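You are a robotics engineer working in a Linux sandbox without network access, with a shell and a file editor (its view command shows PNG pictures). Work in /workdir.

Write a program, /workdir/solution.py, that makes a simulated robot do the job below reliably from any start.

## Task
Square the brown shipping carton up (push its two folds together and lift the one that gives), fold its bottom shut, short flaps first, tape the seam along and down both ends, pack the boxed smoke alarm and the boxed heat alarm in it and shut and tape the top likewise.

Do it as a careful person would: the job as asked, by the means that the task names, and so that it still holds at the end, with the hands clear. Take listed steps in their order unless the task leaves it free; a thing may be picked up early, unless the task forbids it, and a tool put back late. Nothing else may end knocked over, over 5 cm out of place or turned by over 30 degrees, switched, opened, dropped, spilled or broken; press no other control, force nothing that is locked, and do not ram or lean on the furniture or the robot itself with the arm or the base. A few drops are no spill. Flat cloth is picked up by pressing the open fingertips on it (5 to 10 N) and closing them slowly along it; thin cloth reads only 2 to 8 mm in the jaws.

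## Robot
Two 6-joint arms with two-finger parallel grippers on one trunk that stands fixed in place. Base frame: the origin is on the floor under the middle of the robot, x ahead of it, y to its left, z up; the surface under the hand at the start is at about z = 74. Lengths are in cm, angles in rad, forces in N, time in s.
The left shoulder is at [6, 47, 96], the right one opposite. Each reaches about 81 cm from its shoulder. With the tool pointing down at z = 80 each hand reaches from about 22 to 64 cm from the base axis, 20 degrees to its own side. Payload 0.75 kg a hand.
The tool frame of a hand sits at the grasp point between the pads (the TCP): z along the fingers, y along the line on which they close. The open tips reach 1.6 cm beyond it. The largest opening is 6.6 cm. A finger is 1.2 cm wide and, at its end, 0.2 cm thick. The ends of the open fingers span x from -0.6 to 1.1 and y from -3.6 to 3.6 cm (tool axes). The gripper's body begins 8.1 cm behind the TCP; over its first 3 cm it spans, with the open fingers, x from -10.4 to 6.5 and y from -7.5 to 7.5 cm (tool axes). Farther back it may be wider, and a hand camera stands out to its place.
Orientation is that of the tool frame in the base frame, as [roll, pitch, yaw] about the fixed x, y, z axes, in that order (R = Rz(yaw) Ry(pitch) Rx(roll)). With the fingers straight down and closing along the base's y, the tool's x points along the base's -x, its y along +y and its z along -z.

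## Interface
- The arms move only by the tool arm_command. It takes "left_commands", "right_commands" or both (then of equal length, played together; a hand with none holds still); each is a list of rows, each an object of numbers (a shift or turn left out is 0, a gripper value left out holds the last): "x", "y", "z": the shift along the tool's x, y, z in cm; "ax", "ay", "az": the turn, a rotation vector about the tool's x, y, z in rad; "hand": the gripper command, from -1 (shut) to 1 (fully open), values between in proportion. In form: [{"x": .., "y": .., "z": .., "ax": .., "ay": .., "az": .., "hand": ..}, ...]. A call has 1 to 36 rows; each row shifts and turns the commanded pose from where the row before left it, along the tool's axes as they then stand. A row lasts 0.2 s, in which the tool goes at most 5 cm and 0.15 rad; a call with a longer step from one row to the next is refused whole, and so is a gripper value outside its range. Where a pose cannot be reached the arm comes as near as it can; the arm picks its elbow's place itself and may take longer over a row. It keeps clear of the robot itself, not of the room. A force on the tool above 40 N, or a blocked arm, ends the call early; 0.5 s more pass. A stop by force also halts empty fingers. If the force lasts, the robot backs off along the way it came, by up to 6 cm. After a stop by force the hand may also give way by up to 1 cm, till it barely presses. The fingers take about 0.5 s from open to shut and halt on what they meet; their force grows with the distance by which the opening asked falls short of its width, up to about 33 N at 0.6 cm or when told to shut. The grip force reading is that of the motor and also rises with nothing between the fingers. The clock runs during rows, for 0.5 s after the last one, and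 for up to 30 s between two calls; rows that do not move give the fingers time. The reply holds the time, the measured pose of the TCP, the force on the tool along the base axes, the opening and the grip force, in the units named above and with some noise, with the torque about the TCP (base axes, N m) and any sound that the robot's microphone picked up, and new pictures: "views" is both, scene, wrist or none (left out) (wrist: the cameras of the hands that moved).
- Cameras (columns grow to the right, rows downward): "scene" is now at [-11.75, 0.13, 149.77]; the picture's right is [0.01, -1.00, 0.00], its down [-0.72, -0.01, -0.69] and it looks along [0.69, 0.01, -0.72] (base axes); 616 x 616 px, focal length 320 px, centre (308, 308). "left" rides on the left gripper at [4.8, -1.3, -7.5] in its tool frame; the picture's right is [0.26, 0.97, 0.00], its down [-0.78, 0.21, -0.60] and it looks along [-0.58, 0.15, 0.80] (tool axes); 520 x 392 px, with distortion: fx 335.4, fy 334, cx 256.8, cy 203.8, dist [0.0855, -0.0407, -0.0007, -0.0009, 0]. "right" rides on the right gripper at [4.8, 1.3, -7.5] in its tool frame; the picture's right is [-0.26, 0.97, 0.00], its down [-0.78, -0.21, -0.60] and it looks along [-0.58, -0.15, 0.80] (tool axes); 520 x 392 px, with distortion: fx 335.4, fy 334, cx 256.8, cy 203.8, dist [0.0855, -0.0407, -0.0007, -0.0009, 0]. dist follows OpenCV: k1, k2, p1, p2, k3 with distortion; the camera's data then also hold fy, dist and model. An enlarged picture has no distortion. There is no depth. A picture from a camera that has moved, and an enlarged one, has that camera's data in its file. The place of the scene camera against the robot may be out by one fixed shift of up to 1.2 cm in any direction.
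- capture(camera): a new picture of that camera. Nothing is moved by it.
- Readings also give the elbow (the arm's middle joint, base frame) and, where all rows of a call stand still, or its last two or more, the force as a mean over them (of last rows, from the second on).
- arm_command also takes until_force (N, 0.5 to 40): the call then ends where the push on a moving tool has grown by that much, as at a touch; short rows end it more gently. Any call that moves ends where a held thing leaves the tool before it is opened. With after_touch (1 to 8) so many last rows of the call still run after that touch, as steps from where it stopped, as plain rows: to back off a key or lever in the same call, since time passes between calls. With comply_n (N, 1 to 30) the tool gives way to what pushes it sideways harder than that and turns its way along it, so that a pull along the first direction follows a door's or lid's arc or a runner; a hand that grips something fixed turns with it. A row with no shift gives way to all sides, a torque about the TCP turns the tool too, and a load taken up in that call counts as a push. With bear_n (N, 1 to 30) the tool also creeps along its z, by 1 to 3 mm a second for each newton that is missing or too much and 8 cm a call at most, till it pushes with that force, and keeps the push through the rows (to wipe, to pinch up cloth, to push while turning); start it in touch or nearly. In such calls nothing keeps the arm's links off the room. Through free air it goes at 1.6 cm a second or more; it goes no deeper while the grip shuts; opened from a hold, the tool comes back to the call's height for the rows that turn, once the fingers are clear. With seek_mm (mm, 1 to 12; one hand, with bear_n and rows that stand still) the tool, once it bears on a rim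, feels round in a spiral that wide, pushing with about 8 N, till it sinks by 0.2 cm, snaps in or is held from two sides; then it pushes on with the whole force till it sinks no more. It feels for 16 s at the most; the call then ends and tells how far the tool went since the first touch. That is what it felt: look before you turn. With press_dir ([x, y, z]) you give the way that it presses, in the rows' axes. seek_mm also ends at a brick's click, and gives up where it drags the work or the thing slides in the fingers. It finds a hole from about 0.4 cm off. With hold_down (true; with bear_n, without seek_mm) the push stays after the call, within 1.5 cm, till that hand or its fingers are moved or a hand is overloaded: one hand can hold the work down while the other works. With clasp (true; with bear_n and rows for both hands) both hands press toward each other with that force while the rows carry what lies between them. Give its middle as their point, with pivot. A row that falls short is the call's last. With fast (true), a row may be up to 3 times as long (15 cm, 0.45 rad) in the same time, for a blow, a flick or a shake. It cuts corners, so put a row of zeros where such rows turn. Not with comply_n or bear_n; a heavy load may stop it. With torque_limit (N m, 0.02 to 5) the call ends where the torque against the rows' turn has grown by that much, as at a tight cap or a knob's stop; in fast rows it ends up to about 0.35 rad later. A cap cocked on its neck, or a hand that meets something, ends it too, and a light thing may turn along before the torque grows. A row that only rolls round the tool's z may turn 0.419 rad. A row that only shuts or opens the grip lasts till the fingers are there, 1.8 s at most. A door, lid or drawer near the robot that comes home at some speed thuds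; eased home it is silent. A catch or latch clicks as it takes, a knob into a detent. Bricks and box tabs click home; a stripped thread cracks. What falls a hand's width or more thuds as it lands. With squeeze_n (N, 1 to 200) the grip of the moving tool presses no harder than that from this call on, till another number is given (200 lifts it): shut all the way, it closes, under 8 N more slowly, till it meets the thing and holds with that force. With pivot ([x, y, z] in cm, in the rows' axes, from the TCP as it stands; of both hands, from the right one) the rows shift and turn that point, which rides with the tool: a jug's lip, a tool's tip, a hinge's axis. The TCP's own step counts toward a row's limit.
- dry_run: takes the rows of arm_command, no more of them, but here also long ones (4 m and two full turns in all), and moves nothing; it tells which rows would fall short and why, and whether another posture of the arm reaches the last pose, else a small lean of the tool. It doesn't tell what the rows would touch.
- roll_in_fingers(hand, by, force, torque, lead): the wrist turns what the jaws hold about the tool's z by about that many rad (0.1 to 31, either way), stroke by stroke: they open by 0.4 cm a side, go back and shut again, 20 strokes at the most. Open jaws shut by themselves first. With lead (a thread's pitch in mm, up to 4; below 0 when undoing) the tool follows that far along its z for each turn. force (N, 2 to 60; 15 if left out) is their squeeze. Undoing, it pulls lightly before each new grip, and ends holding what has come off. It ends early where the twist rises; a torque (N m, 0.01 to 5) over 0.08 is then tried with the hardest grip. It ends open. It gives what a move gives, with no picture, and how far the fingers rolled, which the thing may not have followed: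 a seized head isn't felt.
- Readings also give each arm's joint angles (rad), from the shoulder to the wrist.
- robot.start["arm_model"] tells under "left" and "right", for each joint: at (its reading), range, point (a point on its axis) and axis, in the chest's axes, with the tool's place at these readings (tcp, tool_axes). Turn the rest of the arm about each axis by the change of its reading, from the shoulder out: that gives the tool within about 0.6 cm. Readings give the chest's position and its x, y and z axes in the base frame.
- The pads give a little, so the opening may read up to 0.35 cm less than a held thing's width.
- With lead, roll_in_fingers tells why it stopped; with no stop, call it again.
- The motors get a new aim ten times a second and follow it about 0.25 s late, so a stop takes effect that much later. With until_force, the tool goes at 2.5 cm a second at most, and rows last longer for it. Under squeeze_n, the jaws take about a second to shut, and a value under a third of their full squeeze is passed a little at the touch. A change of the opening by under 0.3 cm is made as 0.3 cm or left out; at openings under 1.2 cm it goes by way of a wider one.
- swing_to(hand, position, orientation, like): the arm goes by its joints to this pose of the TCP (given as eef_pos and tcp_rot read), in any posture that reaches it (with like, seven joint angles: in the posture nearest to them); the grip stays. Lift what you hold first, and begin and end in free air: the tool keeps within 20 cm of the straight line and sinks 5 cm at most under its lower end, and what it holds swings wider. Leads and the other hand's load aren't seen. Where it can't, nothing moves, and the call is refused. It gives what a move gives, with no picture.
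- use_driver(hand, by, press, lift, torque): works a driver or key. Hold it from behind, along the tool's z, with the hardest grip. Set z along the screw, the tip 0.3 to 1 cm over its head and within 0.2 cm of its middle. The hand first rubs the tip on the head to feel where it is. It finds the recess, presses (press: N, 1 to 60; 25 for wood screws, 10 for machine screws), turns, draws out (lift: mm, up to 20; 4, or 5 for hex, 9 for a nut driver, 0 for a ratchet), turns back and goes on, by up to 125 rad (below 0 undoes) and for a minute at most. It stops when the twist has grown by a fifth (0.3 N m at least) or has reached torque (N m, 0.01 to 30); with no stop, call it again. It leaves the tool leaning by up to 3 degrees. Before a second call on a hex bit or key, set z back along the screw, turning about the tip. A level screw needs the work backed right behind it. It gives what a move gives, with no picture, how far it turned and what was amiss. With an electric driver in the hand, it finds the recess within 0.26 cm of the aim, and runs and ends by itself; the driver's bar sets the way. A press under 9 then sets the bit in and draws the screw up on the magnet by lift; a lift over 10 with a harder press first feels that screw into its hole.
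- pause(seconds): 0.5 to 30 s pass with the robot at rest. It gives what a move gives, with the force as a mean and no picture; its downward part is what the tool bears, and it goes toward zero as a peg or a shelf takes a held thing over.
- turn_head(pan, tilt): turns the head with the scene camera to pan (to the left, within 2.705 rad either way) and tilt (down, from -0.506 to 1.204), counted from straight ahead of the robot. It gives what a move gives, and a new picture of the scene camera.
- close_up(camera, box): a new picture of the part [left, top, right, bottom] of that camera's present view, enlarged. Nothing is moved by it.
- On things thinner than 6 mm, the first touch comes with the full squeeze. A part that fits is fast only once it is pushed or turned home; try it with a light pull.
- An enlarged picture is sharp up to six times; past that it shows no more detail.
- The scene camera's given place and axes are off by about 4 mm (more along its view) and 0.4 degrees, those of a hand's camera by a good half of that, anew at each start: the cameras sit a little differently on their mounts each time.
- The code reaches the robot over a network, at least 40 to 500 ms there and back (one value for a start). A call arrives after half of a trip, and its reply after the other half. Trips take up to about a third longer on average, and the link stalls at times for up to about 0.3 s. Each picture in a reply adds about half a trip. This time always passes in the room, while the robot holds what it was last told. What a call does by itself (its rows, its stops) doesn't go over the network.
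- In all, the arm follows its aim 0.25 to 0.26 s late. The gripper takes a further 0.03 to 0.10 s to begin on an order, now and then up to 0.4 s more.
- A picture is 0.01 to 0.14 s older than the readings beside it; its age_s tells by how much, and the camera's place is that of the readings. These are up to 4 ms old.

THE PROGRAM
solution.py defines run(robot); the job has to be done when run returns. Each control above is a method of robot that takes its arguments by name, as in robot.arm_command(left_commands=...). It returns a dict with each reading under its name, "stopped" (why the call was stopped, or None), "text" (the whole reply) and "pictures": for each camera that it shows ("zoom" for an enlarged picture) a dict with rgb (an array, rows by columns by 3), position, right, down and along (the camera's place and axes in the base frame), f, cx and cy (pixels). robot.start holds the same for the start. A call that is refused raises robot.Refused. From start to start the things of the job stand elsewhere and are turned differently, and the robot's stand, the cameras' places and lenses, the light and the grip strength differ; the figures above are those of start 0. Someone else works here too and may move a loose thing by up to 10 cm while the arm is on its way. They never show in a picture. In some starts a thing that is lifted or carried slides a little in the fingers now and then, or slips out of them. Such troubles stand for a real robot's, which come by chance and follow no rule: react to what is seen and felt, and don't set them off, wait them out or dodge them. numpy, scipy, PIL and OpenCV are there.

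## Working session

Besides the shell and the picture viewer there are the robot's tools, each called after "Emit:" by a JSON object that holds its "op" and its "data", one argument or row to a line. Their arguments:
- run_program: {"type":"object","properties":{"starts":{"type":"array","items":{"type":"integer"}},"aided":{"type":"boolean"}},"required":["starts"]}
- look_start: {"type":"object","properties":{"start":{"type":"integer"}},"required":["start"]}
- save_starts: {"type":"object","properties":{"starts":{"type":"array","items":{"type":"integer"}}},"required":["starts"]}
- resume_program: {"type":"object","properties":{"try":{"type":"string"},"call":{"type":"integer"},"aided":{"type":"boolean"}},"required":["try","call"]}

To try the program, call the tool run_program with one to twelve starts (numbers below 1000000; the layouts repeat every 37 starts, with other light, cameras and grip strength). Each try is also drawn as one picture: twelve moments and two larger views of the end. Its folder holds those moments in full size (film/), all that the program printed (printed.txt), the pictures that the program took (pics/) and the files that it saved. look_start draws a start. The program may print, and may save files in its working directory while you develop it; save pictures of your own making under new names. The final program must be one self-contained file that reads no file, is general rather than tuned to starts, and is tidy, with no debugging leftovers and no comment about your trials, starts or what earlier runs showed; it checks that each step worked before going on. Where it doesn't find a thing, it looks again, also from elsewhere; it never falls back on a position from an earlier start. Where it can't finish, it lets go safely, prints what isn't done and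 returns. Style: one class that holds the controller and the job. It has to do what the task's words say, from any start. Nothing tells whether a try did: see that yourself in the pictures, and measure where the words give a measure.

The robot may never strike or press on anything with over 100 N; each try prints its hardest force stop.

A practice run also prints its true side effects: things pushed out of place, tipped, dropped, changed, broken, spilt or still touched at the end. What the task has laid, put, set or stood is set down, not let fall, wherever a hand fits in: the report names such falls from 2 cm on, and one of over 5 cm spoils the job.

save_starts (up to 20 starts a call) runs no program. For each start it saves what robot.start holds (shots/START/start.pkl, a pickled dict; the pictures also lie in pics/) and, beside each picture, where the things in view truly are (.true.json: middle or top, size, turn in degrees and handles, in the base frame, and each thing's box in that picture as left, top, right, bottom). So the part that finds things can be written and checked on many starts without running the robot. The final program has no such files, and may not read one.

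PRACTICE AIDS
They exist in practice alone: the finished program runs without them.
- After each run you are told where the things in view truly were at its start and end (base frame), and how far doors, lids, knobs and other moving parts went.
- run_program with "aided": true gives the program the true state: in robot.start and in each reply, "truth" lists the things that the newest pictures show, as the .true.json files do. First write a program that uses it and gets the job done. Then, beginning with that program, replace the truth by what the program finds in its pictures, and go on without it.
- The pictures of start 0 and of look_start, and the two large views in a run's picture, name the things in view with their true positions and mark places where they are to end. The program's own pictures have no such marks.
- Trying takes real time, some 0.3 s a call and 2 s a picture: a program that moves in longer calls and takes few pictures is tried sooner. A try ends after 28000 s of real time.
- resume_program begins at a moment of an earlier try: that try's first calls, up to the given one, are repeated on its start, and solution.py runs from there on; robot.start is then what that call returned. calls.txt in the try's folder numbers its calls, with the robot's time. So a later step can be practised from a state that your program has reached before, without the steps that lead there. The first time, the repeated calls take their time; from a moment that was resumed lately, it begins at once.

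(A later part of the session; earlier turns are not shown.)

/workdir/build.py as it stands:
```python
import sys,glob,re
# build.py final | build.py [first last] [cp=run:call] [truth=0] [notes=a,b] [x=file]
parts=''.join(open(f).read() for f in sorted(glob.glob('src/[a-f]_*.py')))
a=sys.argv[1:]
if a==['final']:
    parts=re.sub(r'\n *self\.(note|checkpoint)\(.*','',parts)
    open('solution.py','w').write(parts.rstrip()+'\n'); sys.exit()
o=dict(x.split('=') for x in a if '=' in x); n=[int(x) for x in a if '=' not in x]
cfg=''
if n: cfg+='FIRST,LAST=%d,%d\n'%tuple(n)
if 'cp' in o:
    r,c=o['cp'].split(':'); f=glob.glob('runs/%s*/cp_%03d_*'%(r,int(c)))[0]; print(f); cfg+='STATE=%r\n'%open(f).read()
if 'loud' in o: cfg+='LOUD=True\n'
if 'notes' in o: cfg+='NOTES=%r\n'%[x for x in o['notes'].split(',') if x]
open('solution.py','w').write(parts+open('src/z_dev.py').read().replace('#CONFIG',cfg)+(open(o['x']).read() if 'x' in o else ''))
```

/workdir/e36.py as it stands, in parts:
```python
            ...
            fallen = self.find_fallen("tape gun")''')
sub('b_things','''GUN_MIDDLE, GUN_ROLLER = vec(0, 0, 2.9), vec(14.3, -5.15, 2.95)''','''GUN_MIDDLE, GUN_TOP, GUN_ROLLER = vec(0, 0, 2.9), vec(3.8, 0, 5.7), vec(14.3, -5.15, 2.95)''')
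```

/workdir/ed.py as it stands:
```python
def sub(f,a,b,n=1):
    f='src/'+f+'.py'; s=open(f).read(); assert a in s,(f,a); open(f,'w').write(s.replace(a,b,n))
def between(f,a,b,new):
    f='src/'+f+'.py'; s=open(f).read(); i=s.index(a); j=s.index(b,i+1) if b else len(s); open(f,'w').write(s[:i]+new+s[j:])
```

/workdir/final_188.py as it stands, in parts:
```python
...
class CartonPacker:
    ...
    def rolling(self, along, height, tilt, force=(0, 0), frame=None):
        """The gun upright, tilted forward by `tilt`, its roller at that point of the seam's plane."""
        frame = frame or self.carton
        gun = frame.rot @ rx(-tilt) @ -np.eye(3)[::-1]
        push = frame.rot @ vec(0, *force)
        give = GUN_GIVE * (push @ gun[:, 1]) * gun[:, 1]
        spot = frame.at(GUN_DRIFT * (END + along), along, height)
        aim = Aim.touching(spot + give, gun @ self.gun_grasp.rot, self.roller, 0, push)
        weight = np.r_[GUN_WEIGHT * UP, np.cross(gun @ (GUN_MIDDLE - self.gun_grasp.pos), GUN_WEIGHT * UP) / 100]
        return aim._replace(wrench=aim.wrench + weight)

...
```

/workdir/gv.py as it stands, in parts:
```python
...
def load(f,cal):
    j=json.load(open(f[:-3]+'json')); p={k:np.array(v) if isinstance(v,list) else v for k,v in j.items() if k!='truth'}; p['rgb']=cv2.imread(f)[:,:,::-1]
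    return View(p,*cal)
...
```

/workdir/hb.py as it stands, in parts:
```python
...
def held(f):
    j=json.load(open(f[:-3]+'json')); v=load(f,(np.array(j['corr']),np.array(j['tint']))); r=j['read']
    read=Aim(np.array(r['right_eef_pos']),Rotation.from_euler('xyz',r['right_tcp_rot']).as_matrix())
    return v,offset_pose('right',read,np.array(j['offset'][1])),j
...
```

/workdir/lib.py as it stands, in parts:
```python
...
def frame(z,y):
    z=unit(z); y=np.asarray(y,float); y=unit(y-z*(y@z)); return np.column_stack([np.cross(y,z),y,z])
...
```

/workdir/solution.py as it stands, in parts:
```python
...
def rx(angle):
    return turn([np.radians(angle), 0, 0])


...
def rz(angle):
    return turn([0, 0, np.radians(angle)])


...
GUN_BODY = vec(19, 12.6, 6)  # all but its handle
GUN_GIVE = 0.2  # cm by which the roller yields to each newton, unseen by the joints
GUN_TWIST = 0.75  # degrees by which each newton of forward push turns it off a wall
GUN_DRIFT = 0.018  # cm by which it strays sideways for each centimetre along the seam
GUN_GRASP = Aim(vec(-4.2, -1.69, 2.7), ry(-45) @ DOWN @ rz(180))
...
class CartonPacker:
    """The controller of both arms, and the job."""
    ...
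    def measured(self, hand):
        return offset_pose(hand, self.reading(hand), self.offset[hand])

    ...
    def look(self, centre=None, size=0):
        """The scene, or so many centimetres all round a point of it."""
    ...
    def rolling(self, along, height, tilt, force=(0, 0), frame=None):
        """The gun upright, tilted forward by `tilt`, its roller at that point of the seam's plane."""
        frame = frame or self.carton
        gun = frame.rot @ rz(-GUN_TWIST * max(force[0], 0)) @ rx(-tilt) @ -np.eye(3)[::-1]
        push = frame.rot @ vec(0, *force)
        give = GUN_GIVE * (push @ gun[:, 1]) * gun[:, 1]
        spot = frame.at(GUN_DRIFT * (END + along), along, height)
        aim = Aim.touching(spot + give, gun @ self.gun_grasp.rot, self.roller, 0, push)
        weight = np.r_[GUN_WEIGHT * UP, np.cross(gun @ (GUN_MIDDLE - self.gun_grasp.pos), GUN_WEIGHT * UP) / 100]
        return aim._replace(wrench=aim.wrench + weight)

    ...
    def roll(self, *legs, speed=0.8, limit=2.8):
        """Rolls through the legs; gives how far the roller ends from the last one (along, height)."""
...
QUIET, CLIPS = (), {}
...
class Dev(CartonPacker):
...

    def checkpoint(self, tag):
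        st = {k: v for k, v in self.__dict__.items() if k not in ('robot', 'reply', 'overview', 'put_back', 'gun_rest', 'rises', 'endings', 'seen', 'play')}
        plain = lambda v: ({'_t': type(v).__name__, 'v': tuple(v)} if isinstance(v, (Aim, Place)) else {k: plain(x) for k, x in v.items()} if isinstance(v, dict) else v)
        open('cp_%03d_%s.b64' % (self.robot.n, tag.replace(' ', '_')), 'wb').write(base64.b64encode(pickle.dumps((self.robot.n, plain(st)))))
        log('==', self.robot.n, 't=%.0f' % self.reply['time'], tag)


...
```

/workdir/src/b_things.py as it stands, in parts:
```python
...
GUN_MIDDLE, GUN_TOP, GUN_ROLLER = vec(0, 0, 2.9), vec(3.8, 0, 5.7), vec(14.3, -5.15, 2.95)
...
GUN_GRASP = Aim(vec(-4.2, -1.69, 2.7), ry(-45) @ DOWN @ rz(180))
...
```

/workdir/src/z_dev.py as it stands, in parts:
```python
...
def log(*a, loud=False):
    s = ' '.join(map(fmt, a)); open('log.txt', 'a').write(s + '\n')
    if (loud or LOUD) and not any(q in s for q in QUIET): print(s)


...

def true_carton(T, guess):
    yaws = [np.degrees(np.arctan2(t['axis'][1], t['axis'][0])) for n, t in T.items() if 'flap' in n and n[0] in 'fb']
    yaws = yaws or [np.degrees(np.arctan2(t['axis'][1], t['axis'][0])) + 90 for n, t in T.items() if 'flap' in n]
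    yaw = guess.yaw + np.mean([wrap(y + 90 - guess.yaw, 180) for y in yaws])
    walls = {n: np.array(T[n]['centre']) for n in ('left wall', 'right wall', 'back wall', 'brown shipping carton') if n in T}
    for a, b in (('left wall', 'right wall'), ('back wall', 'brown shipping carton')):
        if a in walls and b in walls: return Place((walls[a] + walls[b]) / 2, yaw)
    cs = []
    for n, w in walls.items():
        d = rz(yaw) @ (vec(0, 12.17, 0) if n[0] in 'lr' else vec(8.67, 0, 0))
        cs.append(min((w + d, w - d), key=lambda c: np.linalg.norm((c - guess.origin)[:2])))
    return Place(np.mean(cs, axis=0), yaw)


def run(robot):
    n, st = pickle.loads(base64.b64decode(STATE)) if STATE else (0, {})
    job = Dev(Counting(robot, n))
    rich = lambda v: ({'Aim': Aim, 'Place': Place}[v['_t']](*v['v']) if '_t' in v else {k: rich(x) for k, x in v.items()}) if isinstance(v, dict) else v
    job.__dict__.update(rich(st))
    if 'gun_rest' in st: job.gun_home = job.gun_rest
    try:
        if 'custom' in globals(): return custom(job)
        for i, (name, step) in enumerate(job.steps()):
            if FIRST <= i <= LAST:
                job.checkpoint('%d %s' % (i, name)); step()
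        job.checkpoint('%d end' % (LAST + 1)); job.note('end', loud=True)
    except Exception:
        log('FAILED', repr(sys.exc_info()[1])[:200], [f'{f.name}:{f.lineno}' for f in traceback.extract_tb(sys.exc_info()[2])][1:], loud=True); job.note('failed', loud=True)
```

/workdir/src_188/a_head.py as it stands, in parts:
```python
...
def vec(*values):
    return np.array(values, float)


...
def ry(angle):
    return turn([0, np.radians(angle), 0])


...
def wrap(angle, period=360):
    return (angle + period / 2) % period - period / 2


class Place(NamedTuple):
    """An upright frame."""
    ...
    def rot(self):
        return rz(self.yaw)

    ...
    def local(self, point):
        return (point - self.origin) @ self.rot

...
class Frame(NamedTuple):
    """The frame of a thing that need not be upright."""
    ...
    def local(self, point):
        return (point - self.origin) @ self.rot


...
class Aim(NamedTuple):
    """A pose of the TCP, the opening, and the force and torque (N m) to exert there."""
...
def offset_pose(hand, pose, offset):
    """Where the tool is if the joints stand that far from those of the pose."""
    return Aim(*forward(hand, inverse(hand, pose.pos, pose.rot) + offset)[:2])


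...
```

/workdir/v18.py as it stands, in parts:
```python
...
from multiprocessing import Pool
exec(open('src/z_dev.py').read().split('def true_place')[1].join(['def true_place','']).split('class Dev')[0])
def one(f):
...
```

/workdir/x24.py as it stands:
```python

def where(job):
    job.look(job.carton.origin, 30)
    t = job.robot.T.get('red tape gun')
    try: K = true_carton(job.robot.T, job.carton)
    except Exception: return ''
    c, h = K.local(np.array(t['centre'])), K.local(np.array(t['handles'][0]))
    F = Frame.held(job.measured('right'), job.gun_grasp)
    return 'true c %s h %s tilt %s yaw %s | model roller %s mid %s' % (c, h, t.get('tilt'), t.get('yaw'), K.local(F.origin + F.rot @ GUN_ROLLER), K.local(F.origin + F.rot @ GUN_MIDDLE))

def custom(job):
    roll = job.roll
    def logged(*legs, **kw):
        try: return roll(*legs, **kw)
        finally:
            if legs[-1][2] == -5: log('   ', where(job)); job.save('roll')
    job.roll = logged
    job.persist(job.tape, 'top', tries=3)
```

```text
truly, at the end (base frame, cm): brown shipping carton middle [43.0, -8.2, 80.5], turned -43.0 degrees; boxed smoke alarm middle [41.4, -18.1, 79.9], turned 136.0 degrees; brown shipping carton inside top [37.1, -14.6, 74.8], turned -43.0 degrees; boxed heat alarm middle [33.3, -10.4, 79.9], turned -46.0 degrees; brown shipping carton back top flap middle [34.1, -17.8, 86.8], turned to 90.2 degrees (shut 90.0, open 0.0); brown shipping carton right top flap middle [42.8, -20.0, 86.4], turned to 90.0 degrees (shut 90.0, open 0.0); brown shipping carton back wall middle [31.2, -21.0, 80.5], turned to 90.3 degrees (shut 90.0, open 0.0); brown shipping carton right wall middle [46.0, -22.9, 80.5], turned to 89.7 degrees (shut 90.0, open 0.0); brown shipping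 carton front top flap middle [40.1, -11.4, 86.8], turned to 90.3 degrees (shut 90.0, open 0.0); brown shipping carton left top flap middle [31.4, -9.2, 86.4], turned to 90.0 degrees (shut 90.0, open 0.0); red tape gun middle [43.3, -53.8, 76.9], turned 4.0 degrees
truly, parts that move: brown shipping carton left bottom flap turns from 90 (shut) to 0 (open) degrees: 0 at the start, 0 to 102.9 on the way, 89.7 at the end; brown shipping carton front bottom flap turns from 90 (shut) to 0 (open) degrees: 0 at the start, -3.1 to 90.3 on the way, 90 at the end; brown shipping carton left wall turns from 90 (shut) to 0 (open) degrees: 2 at the start, 2 to 135 on the way, 89.7 at the end; brown shipping carton back bottom flap turns from 90 (shut) to 0 (open) degrees: 0 at the start, -5.1 to 90.3 on the way, 90 at the end; brown shipping carton back wall turns from 90 (shut) to 0 (open) degrees: 178 at the start, 45 to 178 on the way, 90.3 at the end; brown shipping carton left top flap turns from 90 (shut) to 0 (open) degrees: 0 at the start, 0 to 98 on the way, 90 at the end; brown shipping carton front top flap turns from 90 (shut) to 0 (open) degrees: 0 at the start, -8.5 to 90.3 on the way, 90.3 at the end; brown shipping carton back top flap turns from 90 (shut) to 0 (open) degrees: 0 at the start, -6.3 to 90.3 on the way, 90.2 at the end
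472 end  | (37.1 -14.6 80.5|47) wall - B - - - 90 T 90 90 90 90

start 226: the program ran to its end; ended at 1080 s after 489 calls; force stops 0; side effects: none; picture: runs/192_start226/film.png
truly, at the start (base frame, cm): brown shipping carton middle [44.0, -15.5, 74.2], turned -90.0 degrees; boxed smoke alarm middle [33.6, 9.0, 79.2], turned 22.0 degrees; brown shipping carton inside top [38.3, -15.5, 82.8], turned -90.0 degrees; boxed heat alarm middle [51.7, 17.3, 79.2], turned 49.0 degrees; brown shipping carton left bottom flap middle [33.8, -12.0, 74.9], turned to 0.0 degrees (shut 90.0, open 0.0); brown shipping carton front bottom flap middle [33.4, -15.5, 74.2], turned to 0.0 degrees (shut 90.0, open 0.0); brown shipping carton back bottom flap middle [33.4, -32.5, 75.2], turned to 0.0 degrees (shut 90.0, open 0.0); brown shipping carton left wall middle [44.0, -12.0, 74.9], turned to 2.0 degrees (shut 90.0, open 0.0); brown shipping carton back wall middle [44.0, -32.5, 75.2], turned to 178.0 degrees (shut 90.0, open 0.0); brown shipping carton left top flap middle [54.2, -12.0, 74.9], turned to 0.0 degrees (shut 90.0, open 0.0)
truly, at the end (base frame, cm): brown shipping carton middle [43.5, -7.9, 80.5], turned -43.0 degrees; boxed smoke alarm middle [42.0, -17.6, 79.9], turned -39.0 degrees; brown shipping carton inside top [37.6, -14.2, 74.8], turned -43.0 degrees; boxed heat alarm middle [33.6, -9.5, 79.9], turned 140.0 degrees; brown shipping carton back top flap middle [34.6, -17.4, 86.8], turned to 90.1 degrees (shut 90.0, open 0.0); brown shipping carton right top flap middle [43.3, -19.6, 86.4], turned to 90.0 degrees (shut 90.0, open 0.0); brown shipping carton back wall middle [31.7, -20.6, 80.5], turned to 90.3 degrees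 (shut 90.0, open 0.0); brown shipping carton right wall middle [46.5, -22.6, 80.5], turned to 89.7 degrees (shut 90.0, open 0.0); brown shipping carton front top flap middle [40.6, -11.0, 86.8], turned to 90.2 degrees (shut 90.0, open 0.0); brown shipping carton left top flap middle [31.9, -8.9, 86.4], turned to 90.0 degrees (shut 90.0, open 0.0); red tape gun middle [48.1, -58.6, 76.9], turned 8.0 degrees
truly, parts that move: brown shipping carton left bottom flap turns from 90 (shut) to 0 (open) degrees: 0 at the start, 0 to 103.1 on the way, 89.7 at the end; brown shipping carton front bottom flap turns from 90 (shut) to 0 (open) degrees: 0 at the start, -5.1 to 90.3 on the way, 90 at the end; brown shipping carton back bottom flap turns from 90 (shut) to 0 (open) degrees: 0 at the start, -1.6 to 90.3 on the way, 90 at the end; brown shipping carton left wall turns from 90 (shut) to 0 (open) degrees: 2 at the start, 2 to 135 on the way, 89.7 at the end; brown shipping carton back wall turns from 90 (shut) to 0 (open) degrees: 178 at the start, 45 to 178 on the way, 90.3 at the end; brown shipping carton left top flap turns from 90 (shut) to 0 (open) degrees: 0 at the start, 0 to 97.9 on the way, 90 at the end; brown shipping carton back top flap turns from 90 (shut) to 0 (open) degrees: 0 at the start, -7.5 to 90.3 on the way, 90.1 at the end; brown shipping carton right bottom flap turns from 90 (shut) to 0 (open) degrees: -0 at the start, -0 to 99.8 on the way, 89.7 at the end
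489 end  | (37.6 -14.2 80.5|47) wall - B - - - 90 T 90 90 90 90

start 227: the program ran to its end; ended at 1009 s after 484 calls; force stops 0; side effects: none; picture: runs/192_start227/film.png
truly, at the start (base frame, cm): boxed smoke alarm middle [30.8, 4.6, 79.2], turned 70.0 degrees; brown shipping carton inside top [29.3, -26.7, 82.8], turned -62.0 degrees; boxed heat alarm middle [48.6, 4.5, 79.2], turned 162.0 degrees; brown shipping carton left wall middle [32.7, -20.9, 74.9], turned to 2.0 degrees (shut 90.0, open 0.0); brown shipping carton front bottom flap middle [25.0, -29.0, 74.2], turned to 0.0 degrees (shut 90.0, open 0.0); brown shipping carton left bottom flap middle [23.6, -25.7, 74.9], turned to 0.0 degrees (shut 90.0, open 0.0); brown shipping carton back wall middle [42.3, -39.0, 75.2], turned to 178.0 degrees (shut 90.0, open 0.0); brown shipping carton back bottom flap middle [32.9, -44.0, 75.2], turned to 0.0 degrees (shut 90.0, open 0.0); brown shipping carton left top flap middle [41.7, -16.1, 74.9], turned to 0.0 degrees (shut 90.0, open 0.0); brown shipping carton front top flap middle [43.7, -19.0, 74.2], turned to 0.0 degrees (shut 90.0, open 0.0); brown shipping carton back top flap middle [51.7, -34.0, 75.2], turned to -0.0 degrees (shut 90.0, open 0.0); carton leaflet middle [72.3, -32.0, 87.3], turned -100.0 degrees; red tape gun middle [42.4, -63.8, 76.9], turned 5.0 degrees
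truly, at the end (base frame, cm): brown shipping carton middle [43.2, -8.2, 80.5], turned -41.0 degrees; brown shipping carton back top flap middle [34.6, -18.0, 86.8], turned to 90.2 degrees (shut 90.0, open 0.0); brown shipping carton right top flap middle [43.4, -20.0, 86.4], turned to 90.0 degrees (shut 90.0, open 0.0); brown shipping carton back wall middle [31.8, -21.3, 80.5], turned to 90.2 degrees (shut 90.0, open 0.0); brown shipping carton front top flap middle [40.4, -11.5, 86.8], turned to 90.3 degrees (shut 90.0, open 0.0); brown shipping carton right wall middle [46.6, -22.8, 80.5], turned to 89.8 degrees (shut 90.0, open 0.0); brown shipping carton left top flap middle [31.6, -9.6, 86.4], turned to 90.0 degrees (shut 90.0, open 0.0)
truly, parts that move: brown shipping carton left wall turns from 90 (shut) to 0 (open) degrees: 2 at the start, 2 to 135 on the way, 89.8 at the end; brown shipping carton front bottom flap turns from 90 (shut) to 0 (open) degrees: 0 at the start, -3.1 to 90.3 on the way, 90 at the end; brown shipping carton left bottom flap turns from 90 (shut) to 0 (open) degrees: 0 at the start, 0 to 101 on the way, 89.8 at the end; brown shipping carton back wall turns from 90 (shut) to 0 (open) degrees: 178 at the start, 45 to 178 on the way, 90.2 at the end; brown shipping carton back bottom flap turns from 90 (shut) to 0 (open) degrees: 0 at the start, -4.5 to 90.3 on the way, 90 at the end; brown shipping carton left top flap turns from 90 (shut) to 0 (open) degrees: 0 at the start, 0 to 97.9 on the way, 90 at the end; brown shipping carton front top flap turns from 90 (shut) to 0 (open) degrees: 0 at the start, -9.1 to 90.3 on the way, 90.3 at the end; brown shipping carton back top flap turns from 90 (shut) to 0 (open) degrees: -0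 at the start, -6.8 to 90.3 on the way, 90.2 at the end
484 end  | (37.5 -14.8 80.5|49) wall - B - - - 90 T 90 90 90 90
```

```bash
cd /workdir && for s in 218 222; do echo $s; grep -E "gun held|roll \[ *-1[0-9.]+ +(-4.7|-1.5|0\. )|lane|retry" runs/192_start$s/log.txt | cut -c1-120 | head -42; done; grep -h CLIP runs/192_start*/log.txt | awk '{k=$3" "$4" "$5; if(!(k in m)||$6<m[k]) m[k]=$6; n[k]++} END{for(k in m) print k, m[k], n[k]}' | sort; ls runs/192_start218 runs/192_start222 | grep "cp_.*_9_"
```

```text
218
212 gun held [-5.29 -1.69  3.06] [  0.   -11.01  -0.  ] 0.41  
217 roll [-13.4  -4.7  -5. ] [ 0.09 -0.04  0.12] rip 
218 roll [-13.4  -1.5  -5. ] [0.05 0.4  0.08] rip 
219 roll [-13.   0.  -5.] [-0.03  0.06 -0.09]  
436 gun held [-5.24 -1.69  2.88] [ 0.   -9.68 -0.  ] 0.40  
440 roll [-13.4  -4.7  -5. ] [-0.03 -0.49  0.01] rip 
441 roll [-13.9  -1.5  -5. ] [-0.23  0.04 -0.29]  
441 lane 0  
442 roll [-16.9  -1.5  -5. ] [-0.24 -0.05 -0.07]  
446 roll [-13.4  -4.7  -5. ] [-0.14 -0.48  0.12]  
447 roll [-13.9  -1.5  -5. ] [-0.13  0.06 -0.23]  
447 lane 0.90  
448 roll [-16.8  -1.5  -5. ] [-0.09  0.   -0.13]  
452 roll [-13.4  -4.7  -5. ] [-0.01 -0.46  0.49]  
453 roll [-13.9  -1.5  -5. ] [-0.08  0.17  0.04]  
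453 lane -0.90  
454 roll [-16.7  -1.5  -5. ] [-0.13  0.16  0.4 ]  
455 retry tape the tape did not stick to the first end wall  | (37.0 -14.3 80.5|50) wall 90 B 90 - 90 90 T 90 90 90 90 g
503 gun held [-5.28 -1.69  2.77] [ 0.   -9.22 -0.  ] 0.41  
510 roll [-13.4  -4.7  -5. ] [ 0.02 -0.51  0.3 ] rip 
511 roll [-13.9  -1.5  -5. ] [-0.12  0.09  0.02]  
511 lane 0  
512 roll [-16.8  -1.5  -5. ] [-0.01  0.12  0.31]  
517 roll [-13.4  -4.7  -5. ] [ 0.14 -0.47  0.04]  
518 roll [-13.9  -1.5  -5. ] [-0.15  0.13 -0.3 ]  
518 lane 0.90  
519 roll [-16.7  -1.5  -5. ] [-0.05 -0.02  0.05]  
521 roll [-13.4  -4.7  -5. ] [ 0.13 -0.46  0.06]  
522 roll [-13.9  -1.5  -5. ] [-0.18  0.18 -0.17]  
522 lane -0.90  
523 roll [-16.7  -1.5  -5. ] [-0.04  0.09  0.16]  
524 retry tape the tape did not stick to the first end wall  | (36.4 -13.8 80.5|50) wall 90 B 90 - 90 90 T 90 90 90 90 g
579 gun held [-5.21 -1.69  2.71] [ 0.   -8.97  0.  ] 0.41  
585 roll [-13.4  -4.7  -5. ] [-0.06 -0.42  0.27] rip 
586 roll [-13.8  -1.5  -5. ] [ 0.09  0.07 -0.08]  
586 lane 0  
587 roll [-16.8  -1.5  -5. ] [-0.14  0.27  0.17]  
591 roll [-13.4  -4.7  -5. ] [ 0.24 -0.39 -0.1 ]  
592 roll [-13.8  -1.5  -5. ] [-0.02  0.09 -0.17]  
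592 lane 0.90  
593 roll [-16.7  -1.5  -5. ] [ 0.05 -0.25 -0.01] rip 
596 roll [-13.4  -4.7  -5. ] [ 0.18 -0.33  0.01]  
222
214 gun held [-4.88 -1.69  3.  ] [ 0.   -9.57 -0.  ] 0.41  
221 roll [-13.4  -4.7  -5. ] [-0.17 -0.7   0.15] rip 
222 roll [-14.1  -1.5  -5. ] [-0.31  0.27 -0.09] rip 
223 roll [-13.8   0.   -5. ] [-0.11  0.18  0.12] rip 
440 gun held [-4.88 -1.69  2.91] [-0.   -9.41  0.  ] 0.41  
447 roll [-13.4  -4.7  -5. ] [ 0.33 -0.36  0.07] rip 
448 roll [-13.8  -1.5  -5. ] [-0.02  0.13 -0.1 ]  
448 lane 0  
449 roll [-16.6  -1.5  -5. ] [0.13 0.44 0.19]  
452 roll [-13.4  -4.7  -5. ] [-0.03 -0.5  -0.06]  
453 roll [-13.9  -1.5  -5. ] [-0.19  0.25 -0.32]  
453 lane 0.90  
454 roll [-16.6  -1.5  -5. ] [-0.11 -0.08 -0.28]  
459 roll [-13.4  -4.7  -5. ] [-0.11 -0.37  0.18]  
460 roll [-13.8  -1.5  -5. ] [-0.24  0.06 -0.07]  
460 lane -0.90  
461 roll [-16.7  -1.5  -5. ] [-0.14 -0.07  0.04]  
462 retry tape the tape did not stick to the first end wall  | (37.3 -14.8 80.5|48) wall 89 B 90 - 90 90 T 90 90 90 90 g
507 gun held [-4.89 -1.69  2.98] [ 0.   -9.64 -0.  ] 0.40  
514 roll [-13.4  -4.7  -5. ] [ 0.14 -0.55  0.27] rip 
515 roll [-13.9  -1.5  -5. ] [-0.14  0.15  0.03]  
515 lane 0  
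516 roll [-16.8  -1.5  -5. ] [0.03 0.39 0.04]  
521 roll [-13.4  -4.7  -5. ] [ 0.06 -0.42 -0.03]  
522 roll [-13.8  -1.5  -5. ] [-0.18 -0.   -0.2 ]  
522 lane 0.90  
523 roll [-16.8  -1.5  -5. ] [0.03 0.3  0.17]  
526 roll [-13.4  -4.7  -5. ] [ 0.09 -0.43 -0.05]  
527 roll [-13.8  -1.5  -5. ] [-0.1  -0.02 -0.31]  
527 lane -0.90  
528 roll [-16.9  -1.5  -5. ] [-0.13  0.21 -0.05]  
529 retry tape the tape did not stick to the first end wall  | (36.6 -14.1 80.5|47) wall 88 B 90 - 90 90 T 90 90 90 90 g
583 gun held [-4.84 -1.69  3.01] [ 0.   -9.73  0.  ] 0.40  
588 roll [-13.4  -4.7  -5. ] [ 0.24 -0.81 -0.03] rip 
589 roll [-14.2  -1.5  -5. ] [-0.05  0.37 -0.26]  
589 lane 0  
590 roll [-16.8  -1.5  -5. ] [-0.09 -0.   -0.18]  
592 roll [-13.4  -4.7  -5. ] [ 0.22 -0.46 -0.  ]  
593 roll [-13.9  -1.5  -5. ] [ 0.08  0.22 -0.3 ] rip 
594 roll [-13.6   0.   -5. ] [ 0.02  0.01 -0.29]  
cp_404_9_taping_the_top.b64
cp_406_9_taping_the_top.b64
```

```bash
cd /workdir && ls runs/192_start218 | grep "cp_.*_9_"; grep -c CLIP runs/192_start*/log.txt | tr '\n' ' '; sed -i 's/tries=3/tries=1/' x24.py; python3 build.py notes=x cp=192_start218:$(ls runs/192_start218 | grep "cp_.*_9_" | cut -c4-6) x=x24.py; grep -n "CLIP" solution.py | head
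```

```text
cp_404_9_taping_the_top.b64
runs/192_start216/log.txt:0 runs/192_start218/log.txt:0 runs/192_start219/log.txt:0 runs/192_start220/log.txt:0 runs/192_start221/log.txt:0 runs/192_start222/log.txt:0 runs/192_start223/log.txt:0 runs/192_start224/log.txt:0 runs/192_start225/log.txt:0 runs/192_start226/log.txt:0 runs/192_start227/log.txt:0 runs/192_start98/log.txt:0 runs/192_start218/cp_404_9_taping_the_top.b64
1871:QUIET, CLIPS = (), {}
1954:            if m.min() < CLIPS.get(key, 1) - 0.03: CLIPS[key] = m.min(); log('  CLIP', self.robot.n, who, hand, int(m.argmin()), m.min(), aim.pos)
```

Emit:
{"op": "resume_program", "data": {
  "try": "192_start218",
  "call": 404,
  "aided": true
}}

```text
start 218: the program ran to its end; ended at 846 s after 101 calls; force stops 0; side effects: none; picture: runs/193_start218/film.png
truly, at the start (base frame, cm): brown shipping carton middle [39.0, -10.5, 74.2], turned -90.0 degrees; boxed smoke alarm middle [56.2, 16.9, 79.2], turned 121.0 degrees; brown shipping carton inside top [33.3, -10.5, 82.8], turned -90.0 degrees; boxed heat alarm middle [31.6, 8.6, 79.2], turned -70.0 degrees; brown shipping carton left bottom flap middle [28.8, -7.0, 74.9], turned to 0.0 degrees (shut 90.0, open 0.0); brown shipping carton front bottom flap middle [28.4, -10.5, 74.2], turned to 0.0 degrees (shut 90.0, open 0.0); brown shipping carton left wall middle [39.0, -7.0, 74.9], turned to 2.0 degrees (shut 90.0, open 0.0); brown shipping carton back bottom flap middle [28.4, -27.5, 75.2], turned to 0.0 degrees (shut 90.0, open 0.0); brown shipping carton back wall middle [39.0, -27.5, 75.2], turned to 178.0 degrees (shut 90.0, open 0.0); brown shipping carton left top flap middle [49.2, -7.0, 74.9], turned to 0.0 degrees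 (shut 90.0, open 0.0); brown shipping carton front top flap middle [49.6, -10.5, 74.2], turned to 0.0 degrees (shut 90.0, open 0.0); brown shipping carton back top flap middle [49.6, -27.5, 75.2], turned to 0.0 degrees (shut 90.0, open 0.0)
truly, at the end (base frame, cm): brown shipping carton middle [42.6, -7.8, 80.5], turned -40.0 degrees; boxed smoke alarm middle [32.5, -10.7, 79.9], turned 137.0 degrees; brown shipping carton back top flap middle [34.2, -17.8, 86.8], turned to 90.0 degrees (shut 90.0, open 0.0); brown shipping carton right top flap middle [43.1, -19.5, 86.4], turned to 89.9 degrees (shut 90.0, open 0.0); brown shipping carton back wall middle [31.4, -21.1, 80.5], turned to 90.0 degrees (shut 90.0, open 0.0); brown shipping carton front top flap middle [39.8, -11.1, 86.8], turned to 90.2 degrees (shut 90.0, open 0.0); brown shipping carton right wall middle [46.4, -22.3, 80.5], turned to 90.0 degrees (shut 90.0, open 0.0); brown shipping carton left top flap middle [31.0, -9.4, 86.4], turned to 89.9 degrees (shut 90.0, open 0.0); red tape gun middle [43.7, -53.5, 76.9], turned 2.0 degrees
truly, parts that move: brown shipping carton left bottom flap turns from 90 (shut) to 0 (open) degrees: 0 at the start, 0 to 99.6 on the way, 89.7 at the end; brown shipping carton front bottom flap turns from 90 (shut) to 0 (open) degrees: 0 at the start, -2.6 to 90.3 on the way, 90 at the end; brown shipping carton left wall turns from 90 (shut) to 0 (open) degrees: 2 at the start, 2 to 134.9 on the way, 90 at the end; brown shipping carton back bottom flap turns from 90 (shut) to 0 (open) degrees: 0 at the start, -4.8 to 90.3 on the way, 90 at the end; brown shipping carton back wall turns from 90 (shut) to 0 (open) degrees: 178 at the start, 45.1 to 178 on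 the way, 90 at the end; brown shipping carton left top flap turns from 90 (shut) to 0 (open) degrees: 0 at the start, 0 to 97.7 on the way, 89.9 at the end; brown shipping carton front top flap turns from 90 (shut) to 0 (open) degrees: 0 at the start, -10.4 to 90.2 on the way, 90.2 at the end; brown shipping carton back top flap turns from 90 (shut) to 0 (open) degrees: 0 at the start, -7.4 to 90.3 on the way, 90 at the end
446 lane 0
```

```bash
cd /workdir && grep -v "q down" runs/193_start218/log.txt | cut -c1-170 | sed -n 11,50p; python3 hg2.py '193_start218/g*_roll' | cut -c1-300
```

```text
430 still (42.9 -52.8 74.0|2) (43.0 -52.8 74.0|2) 93.76 94.04 0.85  
431 q arrival 0.26 [-0.07 -0.09 -0.23]  
438 gun held [-5.26 -1.69  2.98] [  0.   -10.56  -0.  ] 0.42  
441 q arrival 0.77 [-0.19  0.33  0.67]  
443 roll [-13.4  -4.7  -5. ] [ 0.08 -0.56 -0.12] rip 
    true c [ -0.87 -18.28  15.8 ] h [ -0.4  -16.33  25.1 ] tilt 88 yaw -101.0 | model roller [  0.52 -11.38   1.25] mid [ -0.1  -17.49  15.15]
445 roll [-14.   -1.5  -5. ] [-0.02  0.05 -0.34]  
    true c [ -0.74 -18.43  18.7 ] h [ -0.28 -16.48  28.  ] tilt 87 yaw -113.0 | model roller [  0.41 -11.34   4.23] mid [ -0.02 -17.58  18.08]
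446 lane 0  
447 roll [-16.9  -1.5  -5. ] [ 0.13  0.08 -0.07]  
    true c [ -0.54 -22.42  18.4 ] h [ -0.28 -21.95  27.9 ] tilt 89 yaw 149.0 | model roller [  0.36 -15.83   4.36] mid [  0.32 -22.26  18.13]
449 q arrival 0.20 [0.02 0.18 0.08]  
453 roll [-13.4  -4.7  -5. ] [ 0.21 -0.55  0.14]  
    true c [ -0.09 -18.28  15.7 ] h [  0.44 -16.41  25.  ] tilt 86 yaw -113.0 | model roller [  1.55 -11.36   1.51] mid [  0.97 -17.54  15.38]
455 roll [-13.9  -1.5  -5. ] [ 0.03  0.02 -0.14] rip 
    true c [ -0.1  -18.42  18.6 ] h [  0.5  -16.49  27.9 ] tilt 86 yaw -118.0 | model roller [  1.36 -11.34   4.42] mid [  0.9  -17.6   18.27]
457 roll [-13.9   0.   -5. ] [-0.02 -0.   -0.18] rip 
    true c [ -0.22 -18.51  20.  ] h [  0.45 -16.66  29.3 ] tilt 86 yaw -121.0 | model roller [  1.27 -11.38   5.88] mid [  0.78 -17.67  19.71]
459 roll [-13.9   0.4  -5. ] [0.59 0.66 0.7 ] rip 
    true c [  0.09 -17.87  21.2 ] h [  0.59 -16.28  30.6 ] tilt 87 yaw -142.0 | model roller [  1.92 -10.68   7.17] mid [  1.06 -17.24  20.86]
461 roll [-13.9   0.8  -5. ] [0.62 1.25 0.84]  
    true c [  0.16 -17.16  21.7 ] h [  0.63 -15.86  31.1 ] tilt 87 yaw -168.0 | model roller [  1.95 -10.09   7.71] mid [  1.09 -16.76  21.34]
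463 roll [-13.9   1.2  -5. ] [1.   4.21 0.86]  
    true c [  0.4  -14.49  21.5 ] h [  0.95 -14.68  31.  ] tilt 87 yaw 149.0 | model roller [ 2.31 -7.13  8.13] mid [  1.59 -14.42  21.45]
465 roll [-10.7   1.6  -5. ] [-0.11  0.1  -0.3 ] rip 
    true c [  0.17 -16.24  21.  ] h [  0.7  -15.94  30.5 ] tilt 87 yaw 160.0 | model roller [ 1.1  -9.75  7.19] mid [  1.28 -16.18  20.97]
467 roll [-3.5  1.3 -5. ] [-0.19  0.21  0.02] rip, rip 
    true c [ 0.01 -8.7  21.  ] h [ 0.62 -8.33 30.5 ] tilt 87 yaw 161.0 | model roller [ 1.11 -2.24  7.24] mid [ 1.2  -8.62 21.03]
468 on top  
473 roll [ 8.5  1.3 35. ] [-0.03 -0.25  0.26] rip, rip, rip, rip, rip 
474 roll [10.3  1.6 50. ] [-0.09 -0.4   0.  ] rip 
475 roll [11.1  1.6 56. ] [-0.13 -0.25  0.08]  
476 roll [11.6  1.6 56. ] [-0.11 -0.34  0.04]  
477 roll [12.1  1.6 56. ] [-0.54  1.16 -1.59]  
477 far edge  
478 roll [12.5 -1.2 65. ] [ 0.13 -0.63 -0.01] rip 
479 roll [11.9 -4.1 65. ] [ 0.11 -0.1  -0.  ] rip 
480 roll [11.8 -4.1 56. ] [ 0.01 -0.28 -0.02] snap, rip, snap, rip 
481 roll [14.8  6.  30. ] [ 0.21 -0.12  0.09] snap 
487 q arrival 0.44 [ 0.02 -0.4   0.18]  
/g444_roll.png yield in carton axes [-5.4  0.5  1.6] in tool axes [ 3.5  0.3 -4.4] roller axis [0.9 2.2] cost 1.3
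/g446_roll.png yield in carton axes [-5.4  0.6  5.7] in tool axes [ 1.3  0.9 -7.7] roller axis [-3.7  3.2] cost 2.9
/g448_roll.png yield in carton axes [ 2.1 -0.8 -1.5] in tool axes [-0.9 -1.   2.3] roller axis [-1.1  1.3] cost 0.9
/g454_roll.png yield in carton axes [-5.3  1.8  8.4] in tool axes [-0.4  2.3 -9.8] roller axis [-6.1  4. ] cost 0.5
/g456_roll.png yield in carton axes [-5.3  1.6  6.2] in tool axes [ 0.9  1.9 -8.1] roller axis [-4.1  4.1] cost 2.8
/g458_roll.png yield in carton axes [-5.4  1.6  4.6] in tool axes [ 1.9  1.8 -6.8] roller axis [-2.   4.1] cost 1.5
/g460_roll.png yield in carton axes [-5.3  1.3  6. ] in tool axes [ 1.   1.5 -7.9] roller axis [-1.9  3. ] cost 0.0
/g462_roll.png yield in carton axes [-4.1  1.2  6.5] in tool axes [-0.3  1.6 -7.6] roller axis [-2.6  3. ] cost 0.5
/g464_roll.png yield in carton axes [ 1.9  0.5 -2. ] in tool axes [-0.4  0.4  2.8] roller axis [5.2 3.2] cost 0.7
/g466_roll.png yield in carton axes [ 3.1  0.4 -1.3] in tool axes [-1.8  0.1  2.8] roller axis [-1.8  3.1] cost 0.3
/g468_roll.png yield in carton axes [ 2.8  0.6 -2.4] in tool axes [-0.9  0.3  3.6] roller axis [-0.2  3.3] cost 1.0
```

```bash
cd /workdir && cat > hg2.py <<'E'
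from hb import *
import glob,sys,re
np.set_printoptions(precision=1,suppress=True)
src=open('src/z_dev.py').read(); exec(src[src.index('def true_carton'):src.index('def run(')])
fs=[f for p in sys.argv[1:] for f in sorted(glob.glob('runs/'+p+'.png'))]
for f in fs:
    D=f.rsplit('/',1)[0]; n=int(f.rsplit('/',1)[1][1:4]); L=open(D+'/log.txt').read().split('\n')
    off=np.array(json.load(open(glob.glob(D+'/g*_gun_held.json')[0]))['offset'][1])
    line=[l for l in L if l.startswith('%d roll'%(n-1))][0]
    gh=[l for l in L if 'gun held' in l and int(l.split()[0])<n][-1]; g=[float(x) for x in re.findall(r'-?\d+\.\d*',gh)]
    grasp=Aim(vec(*g[:3]),ry(g[4])@GUN_GRASP.rot)
    j=json.load(open(f[:-3]+'json')); r=j['read']
    T={t['name'].replace('brown shipping carton ',''):t for t in j['truth']}; t=T['red tape gun']
    K=true_carton(T,Place(vec(37.5,-14.5,80),49))
    d=np.array(t['handles'][0])-np.array(t['centre'])
    read=Aim(np.array(r['right_eef_pos']),Rotation.from_euler('xyz',r['right_tcp_rot']).as_matrix())
    pose=offset_pose('right',read,off); F=Frame.held(pose,grasp)
    def res(v):
        R=Rotation.from_rotvec(v).as_matrix()@F.rot
        x=R[:,0]; y=np.degrees(v)@pose.rot
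        return np.r_[(R@vec(-9.4,-1.69,0)-d)/0.05, (np.degrees(np.arccos(R[2,2]))-t['tilt'])/0.3, wrap(np.degrees(np.arctan2(x[1],x[0]))-t['yaw'])/0.3, (y[0]+0.15*y[2])/1.0]
    s=least_squares(res,np.zeros(3)); R=Rotation.from_rotvec(s.x).as_matrix()@F.rot
    ro=K.local(np.array(t['centre'])+R@(GUN_ROLLER-GUN_MIDDLE)); mo=K.local(F.origin+F.rot@GUN_ROLLER)
    print(D[5:],n,line[line.index('['):line.index(']')+1],'tool',np.degrees(s.x)@pose.rot,'axis',np.degrees(np.arcsin((R[:,2]@K.rot)[1:])),'roller',ro,'model',mo[:2],line[line.rindex(']')+1:])
E
python3 hg2.py '190_start209/g*_roll' '191_start209/g*_roll' '193_start218/g*_roll' | grep -v " 1.[2-6]  *-5"
```

```text
190_start209 576 [-13.4  -4.7  -5. ] tool [ 2.2  1.8 -8.7] axis [-5.   1.4] roller [ -1.  -13.6   1. ] model [  0.2 -10.7]  rip 
190_start209 578 [-13.1  -1.5  -5. ] tool [  2.4   3.3 -10.5] axis [-6.8  3.3] roller [ -1.6 -13.6   4. ] model [ -0.  -10.2]  rip 
190_start209 580 [-12.6   0.   -5. ] tool [  1.6   4.  -12.8] axis [-9.2  4.2] roller [ -2.  -13.8   5.6] model [ -0.1 -10. ]   
190_start209 582 [-12.6   0.4  -5. ] tool [  1.9   3.9 -12.1] axis [-8.3  4. ] roller [ -2.  -13.6   5.8] model [ -0.1 -10. ]   
190_start209 584 [-12.6   0.8  -5. ] tool [  0.9   4.6 -14.1] axis [-9.4  3.7] roller [ -1.8 -12.8   7. ] model [ 0.4 -9.2]   
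190_start209 654 [-13.4  -4.7  -5. ] tool [ 1.9  2.3 -9.8] axis [-6.3  1.5] roller [ -0.8 -13.7   0.9] model [  0.5 -10.5]  rip 
190_start209 656 [-13.   -1.5  -5. ] tool [  1.6   4.3 -12.7] axis [-9.4  3.9] roller [ -1.6 -13.7   3.9] model [ 0.2 -9.8]   
190_start209 658 [-15.3  -1.5  -5. ] tool [0.3 2.1 0.4] axis [0.3 1.9] roller [ -0.8 -14.8   4.2] model [  0.  -14.3]   
190_start209 662 [-13.4  -4.7  -5. ] tool [ 2.4  4.  -9.4] axis [-6.   3.4] roller [ -0.7 -13.6   0.4] model [  1.3 -10.3]   
190_start209 664 [-12.7  -1.5  -5. ] tool [  1.9   6.  -13.4] axis [-10.3   6. ] roller [ -1.6 -13.7   3.4] model [ 1.1 -9.5]   
190_start209 666 [-14.9  -1.5  -5. ] tool [0.2 3.7 0.6] axis [0.4 3.7] roller [ -0.8 -14.6   3.8] model [  0.9 -14.1]   
190_start209 670 [-13.4  -4.7  -5. ] tool [  1.6   6.8 -12.1] axis [-9.1  6.1] roller [ -3.7 -13.7   0.2] model [-0.5 -9.8]   
190_start209 672 [-12.3  -1.5  -5. ] tool [  1.6   9.1 -15.2] axis [-12.2   8.9] roller [ -4.6 -13.7   3.2] model [-0.7 -8.8]   
190_start209 674 [-14.3  -1.5  -5. ] tool [ 0.5  5.3 -0.1] axis [-0.2  4.9] roller [ -3.4 -14.2   3.3] model [ -0.8 -13.4]   
190_start209 752 [-13.4  -4.7  -5. ] tool [ 2.4  1.9 -8.6] axis [-5.2  1.3] roller [ -0.5 -13.7   1.1] model [  0.5 -10.7]  rip 
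190_start209 754 [-13.2  -1.5  -5. ] tool [  1.7   3.4 -11.5] axis [-8.2  3.1] roller [ -1.2 -13.7   4.1] model [  0.3 -10.2]  rip 
190_start209 756 [-12.7   0.   -5. ] tool [  1.3   4.  -13.1] axis [-10.    3.9] roller [ -1.4 -13.7   5.5] model [  0.3 -10. ]  rip 
190_start209 758 [-12.7   0.4  -5. ] tool [  1.4   4.1 -13.2] axis [-9.8  3.8] roller [ -1.5 -13.6   6.2] model [ 0.2 -9.9]   
190_start209 760 [-12.7   0.8  -5. ] tool [-1.1  1.3  0.6] axis [1.7 0.4] roller [ 1.  -6.2  8.4] model [ 1.1 -7.1]  rip 
191_start209 579 [-13.4  -4.7  -5. ] tool [  2.    2.5 -10. ] axis [-1.1  2. ] roller [ -1.  -13.5   0.8] model [  0.5 -10.4]  rip 
191_start209 581 [-12.9  -1.5  -5. ] tool [  1.    3.  -11.8] axis [-2.8  2.9] roller [ -1.5 -13.5   3.9] model [  0.2 -10.3]  rip 
191_start209 583 [-12.7   0.   -5. ] tool [  1.7   3.1 -11.5] axis [-2.3  3. ] roller [ -1.7 -13.6   5.4] model [  0.1 -10.3]   
191_start209 585 [-12.7   0.4  -5. ] tool [  1.7   3.4 -11.5] axis [-2.4  3. ] roller [ -1.6 -13.5   5.8] model [  0.2 -10.2]   
191_start209 587 [-12.7   0.8  -5. ] tool [  2.4   3.4 -10.9] axis [-0.6  2.3] roller [ -1.1 -12.7   7. ] model [ 0.7 -9.4]  rip 
193_start218 444 [-13.4  -4.7  -5. ] tool [ 2.1  3.2 -6.6] axis [0.4 2.4] roller [ -1.5 -13.5   1.4] model [  0.5 -11.4]  rip 
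193_start218 446 [-14.   -1.5  -5. ] tool [ 1.3  3.4 -7.9] axis [-1.7  3.2] roller [ -1.7 -13.5   4.3] model [  0.4 -11.3]   
193_start218 448 [-16.9  -1.5  -5. ] tool [-0.7  1.5  2.6] axis [1.6 1.3] roller [ -0.7 -15.5   4.9] model [  0.4 -15.8]   
193_start218 454 [-13.4  -4.7  -5. ] tool [ 0.8  4.6 -8.5] axis [-2.2  3.9] roller [ -1.3 -13.4   1.3] model [  1.6 -11.4]   
193_start218 456 [-13.9  -1.5  -5. ] tool [ 1.2  4.5 -8. ] axis [-1.8  4.1] roller [ -1.3 -13.5   4.3] model [  1.4 -11.3]  rip 
193_start218 458 [-13.9   0.   -5. ] tool [ 1.5  4.4 -7.6] axis [-0.8  4.2] roller [ -1.4 -13.5   5.7] model [  1.3 -11.4]  rip 
193_start218 460 [-13.9   0.4  -5. ] tool [ 1.2  4.1 -7.9] axis [0.3 3. ] roller [ -0.7 -12.6   7. ] model [  1.9 -10.7]  rip 
193_start218 462 [-13.9   0.8  -5. ] tool [ 0.7  4.  -6.6] axis [0.9 2.9] roller [ -0.5 -11.5   7.6] model [  1.9 -10.1]   
```

```bash
cd /workdir && python3 - <<'E'
from ed import *
sub('e_job','gun = frame.rot @ rz(-GUN_TWIST * max(force[0], 0)) @ rx(-tilt) @ -np.eye(3)[::-1]','gun = frame.rot @ rx(-tilt) @ -np.eye(3)[::-1]')
sub('b_things','GUN_TWIST = 0.75  # degrees by which each newton of forward push turns it off a wall\n','')
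sub('b_things','GUN_GIVE = 0.2  # cm by which the roller yields to each newton, unseen by the joints','GUN_GIVE = vec(0, 0.2, 0.085)  # cm by which the roller yields to each newton along y, unseen by the joints')
sub('e_job','give = GUN_GIVE * (push @ gun[:, 1]) * gun[:, 1]','give = (push @ gun[:, 1]) * gun @ GUN_GIVE')
sub('z_dev','''    def checkpoint(self, tag):''','''    def roll(self, *legs, **kw):
        out = super().roll(*legs, **kw)
        if not ROLLS or len(legs[-1]) < 4 or legs[-1][2] == -5 and 0.1 < legs[-1][1] and legs[-1][3][1] == 0 or 0 < legs[-1][1] + 9 < 7.5 and 20 < legs[-1][2] < 60: return out
        try:
            self.look(self.carton.origin, 30); T = self.robot.T; t = T['red tape gun']; K = true_carton(T, self.carton)
            d = np.array(t['handles'][0]) - np.array(t['centre']); pose = self.measured('right'); F = Frame.held(pose, self.gun_grasp)
            def res(v):
                R = Rotation.from_rotvec(v).as_matrix() @ F.rot; x = R[:, 0]; y = np.degrees(v) @ pose.rot
                return np.r_[(R @ vec(-9.4, -1.69, 0) - d) / 0.05, (np.degrees(np.arccos(R[2, 2])) - t['tilt']) / 0.3, wrap(np.degrees(np.arctan2(x[1], x[0])) - t['yaw']) / 0.3, (y[0] + 0.15 * y[2]) / 1.5]
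            s = least_squares(res, np.zeros(3)); R = Rotation.from_rotvec(s.x).as_matrix() @ F.rot
            ro = K.local(np.array(t['centre']) + R @ (GUN_ROLLER - GUN_MIDDLE)); mo = K.local(F.origin + F.rot @ GUN_ROLLER)
            log('  R', *map(float, legs[-1][:3]), *ro, mo[0], *np.degrees(s.x) @ pose.rot, K.local(self.carton.origin)[0], wrap(self.carton.yaw - K.yaw))
        except Exception as e: log('  RERR', repr(e))
        return out

    def checkpoint(self, tag):''')
sub('z_dev','QUIET, CLIPS = (), {}','QUIET, CLIPS, ROLLS = (), {}, True')
E
python3 - <<'E'
import sys; sys.path.insert(0,'/workdir')
import subprocess; subprocess.run(['python3','build.py','final'],cwd='/workdir')
import importlib.util,numpy as np
np.set_printoptions(precision=2,suppress=True)
for f in ('final_188.py','solution.py'):
    sp=importlib.util.spec_from_file_location('s','/workdir/'+f); s=importlib.util.module_from_spec(sp); sp.loader.exec_module(s)
    P=s.CartonPacker.__new__(s.CartonPacker); P.gun_grasp=s.GUN_GRASP; P.carton=s.Place(s.vec(0,0,0),0)
    print([ (lambda a:a.pos+a.rot@P.roller)(P.rolling(*l)) for l in ((-13.4,-4.7,-5,(8,0)),(0,1.5,35,(1,-8)),(12,1.5,56,(0,-8)),(13,-4,65,(-8,0)))])
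E
python3 build.py notes=x
```

```text
[array([ -0.02, -11.81,  -4.56]), array([0.22, 0.89, 0.88]), array([ 0.44, 12.74,  0.4 ]), array([ 0.46, 12.71, -3.39])]
[array([  0.66, -11.81,  -4.56]), array([0.68, 0.89, 0.88]), array([ 1.  , 12.74,  0.4 ]), array([ 0.17, 12.71, -3.39])]
```

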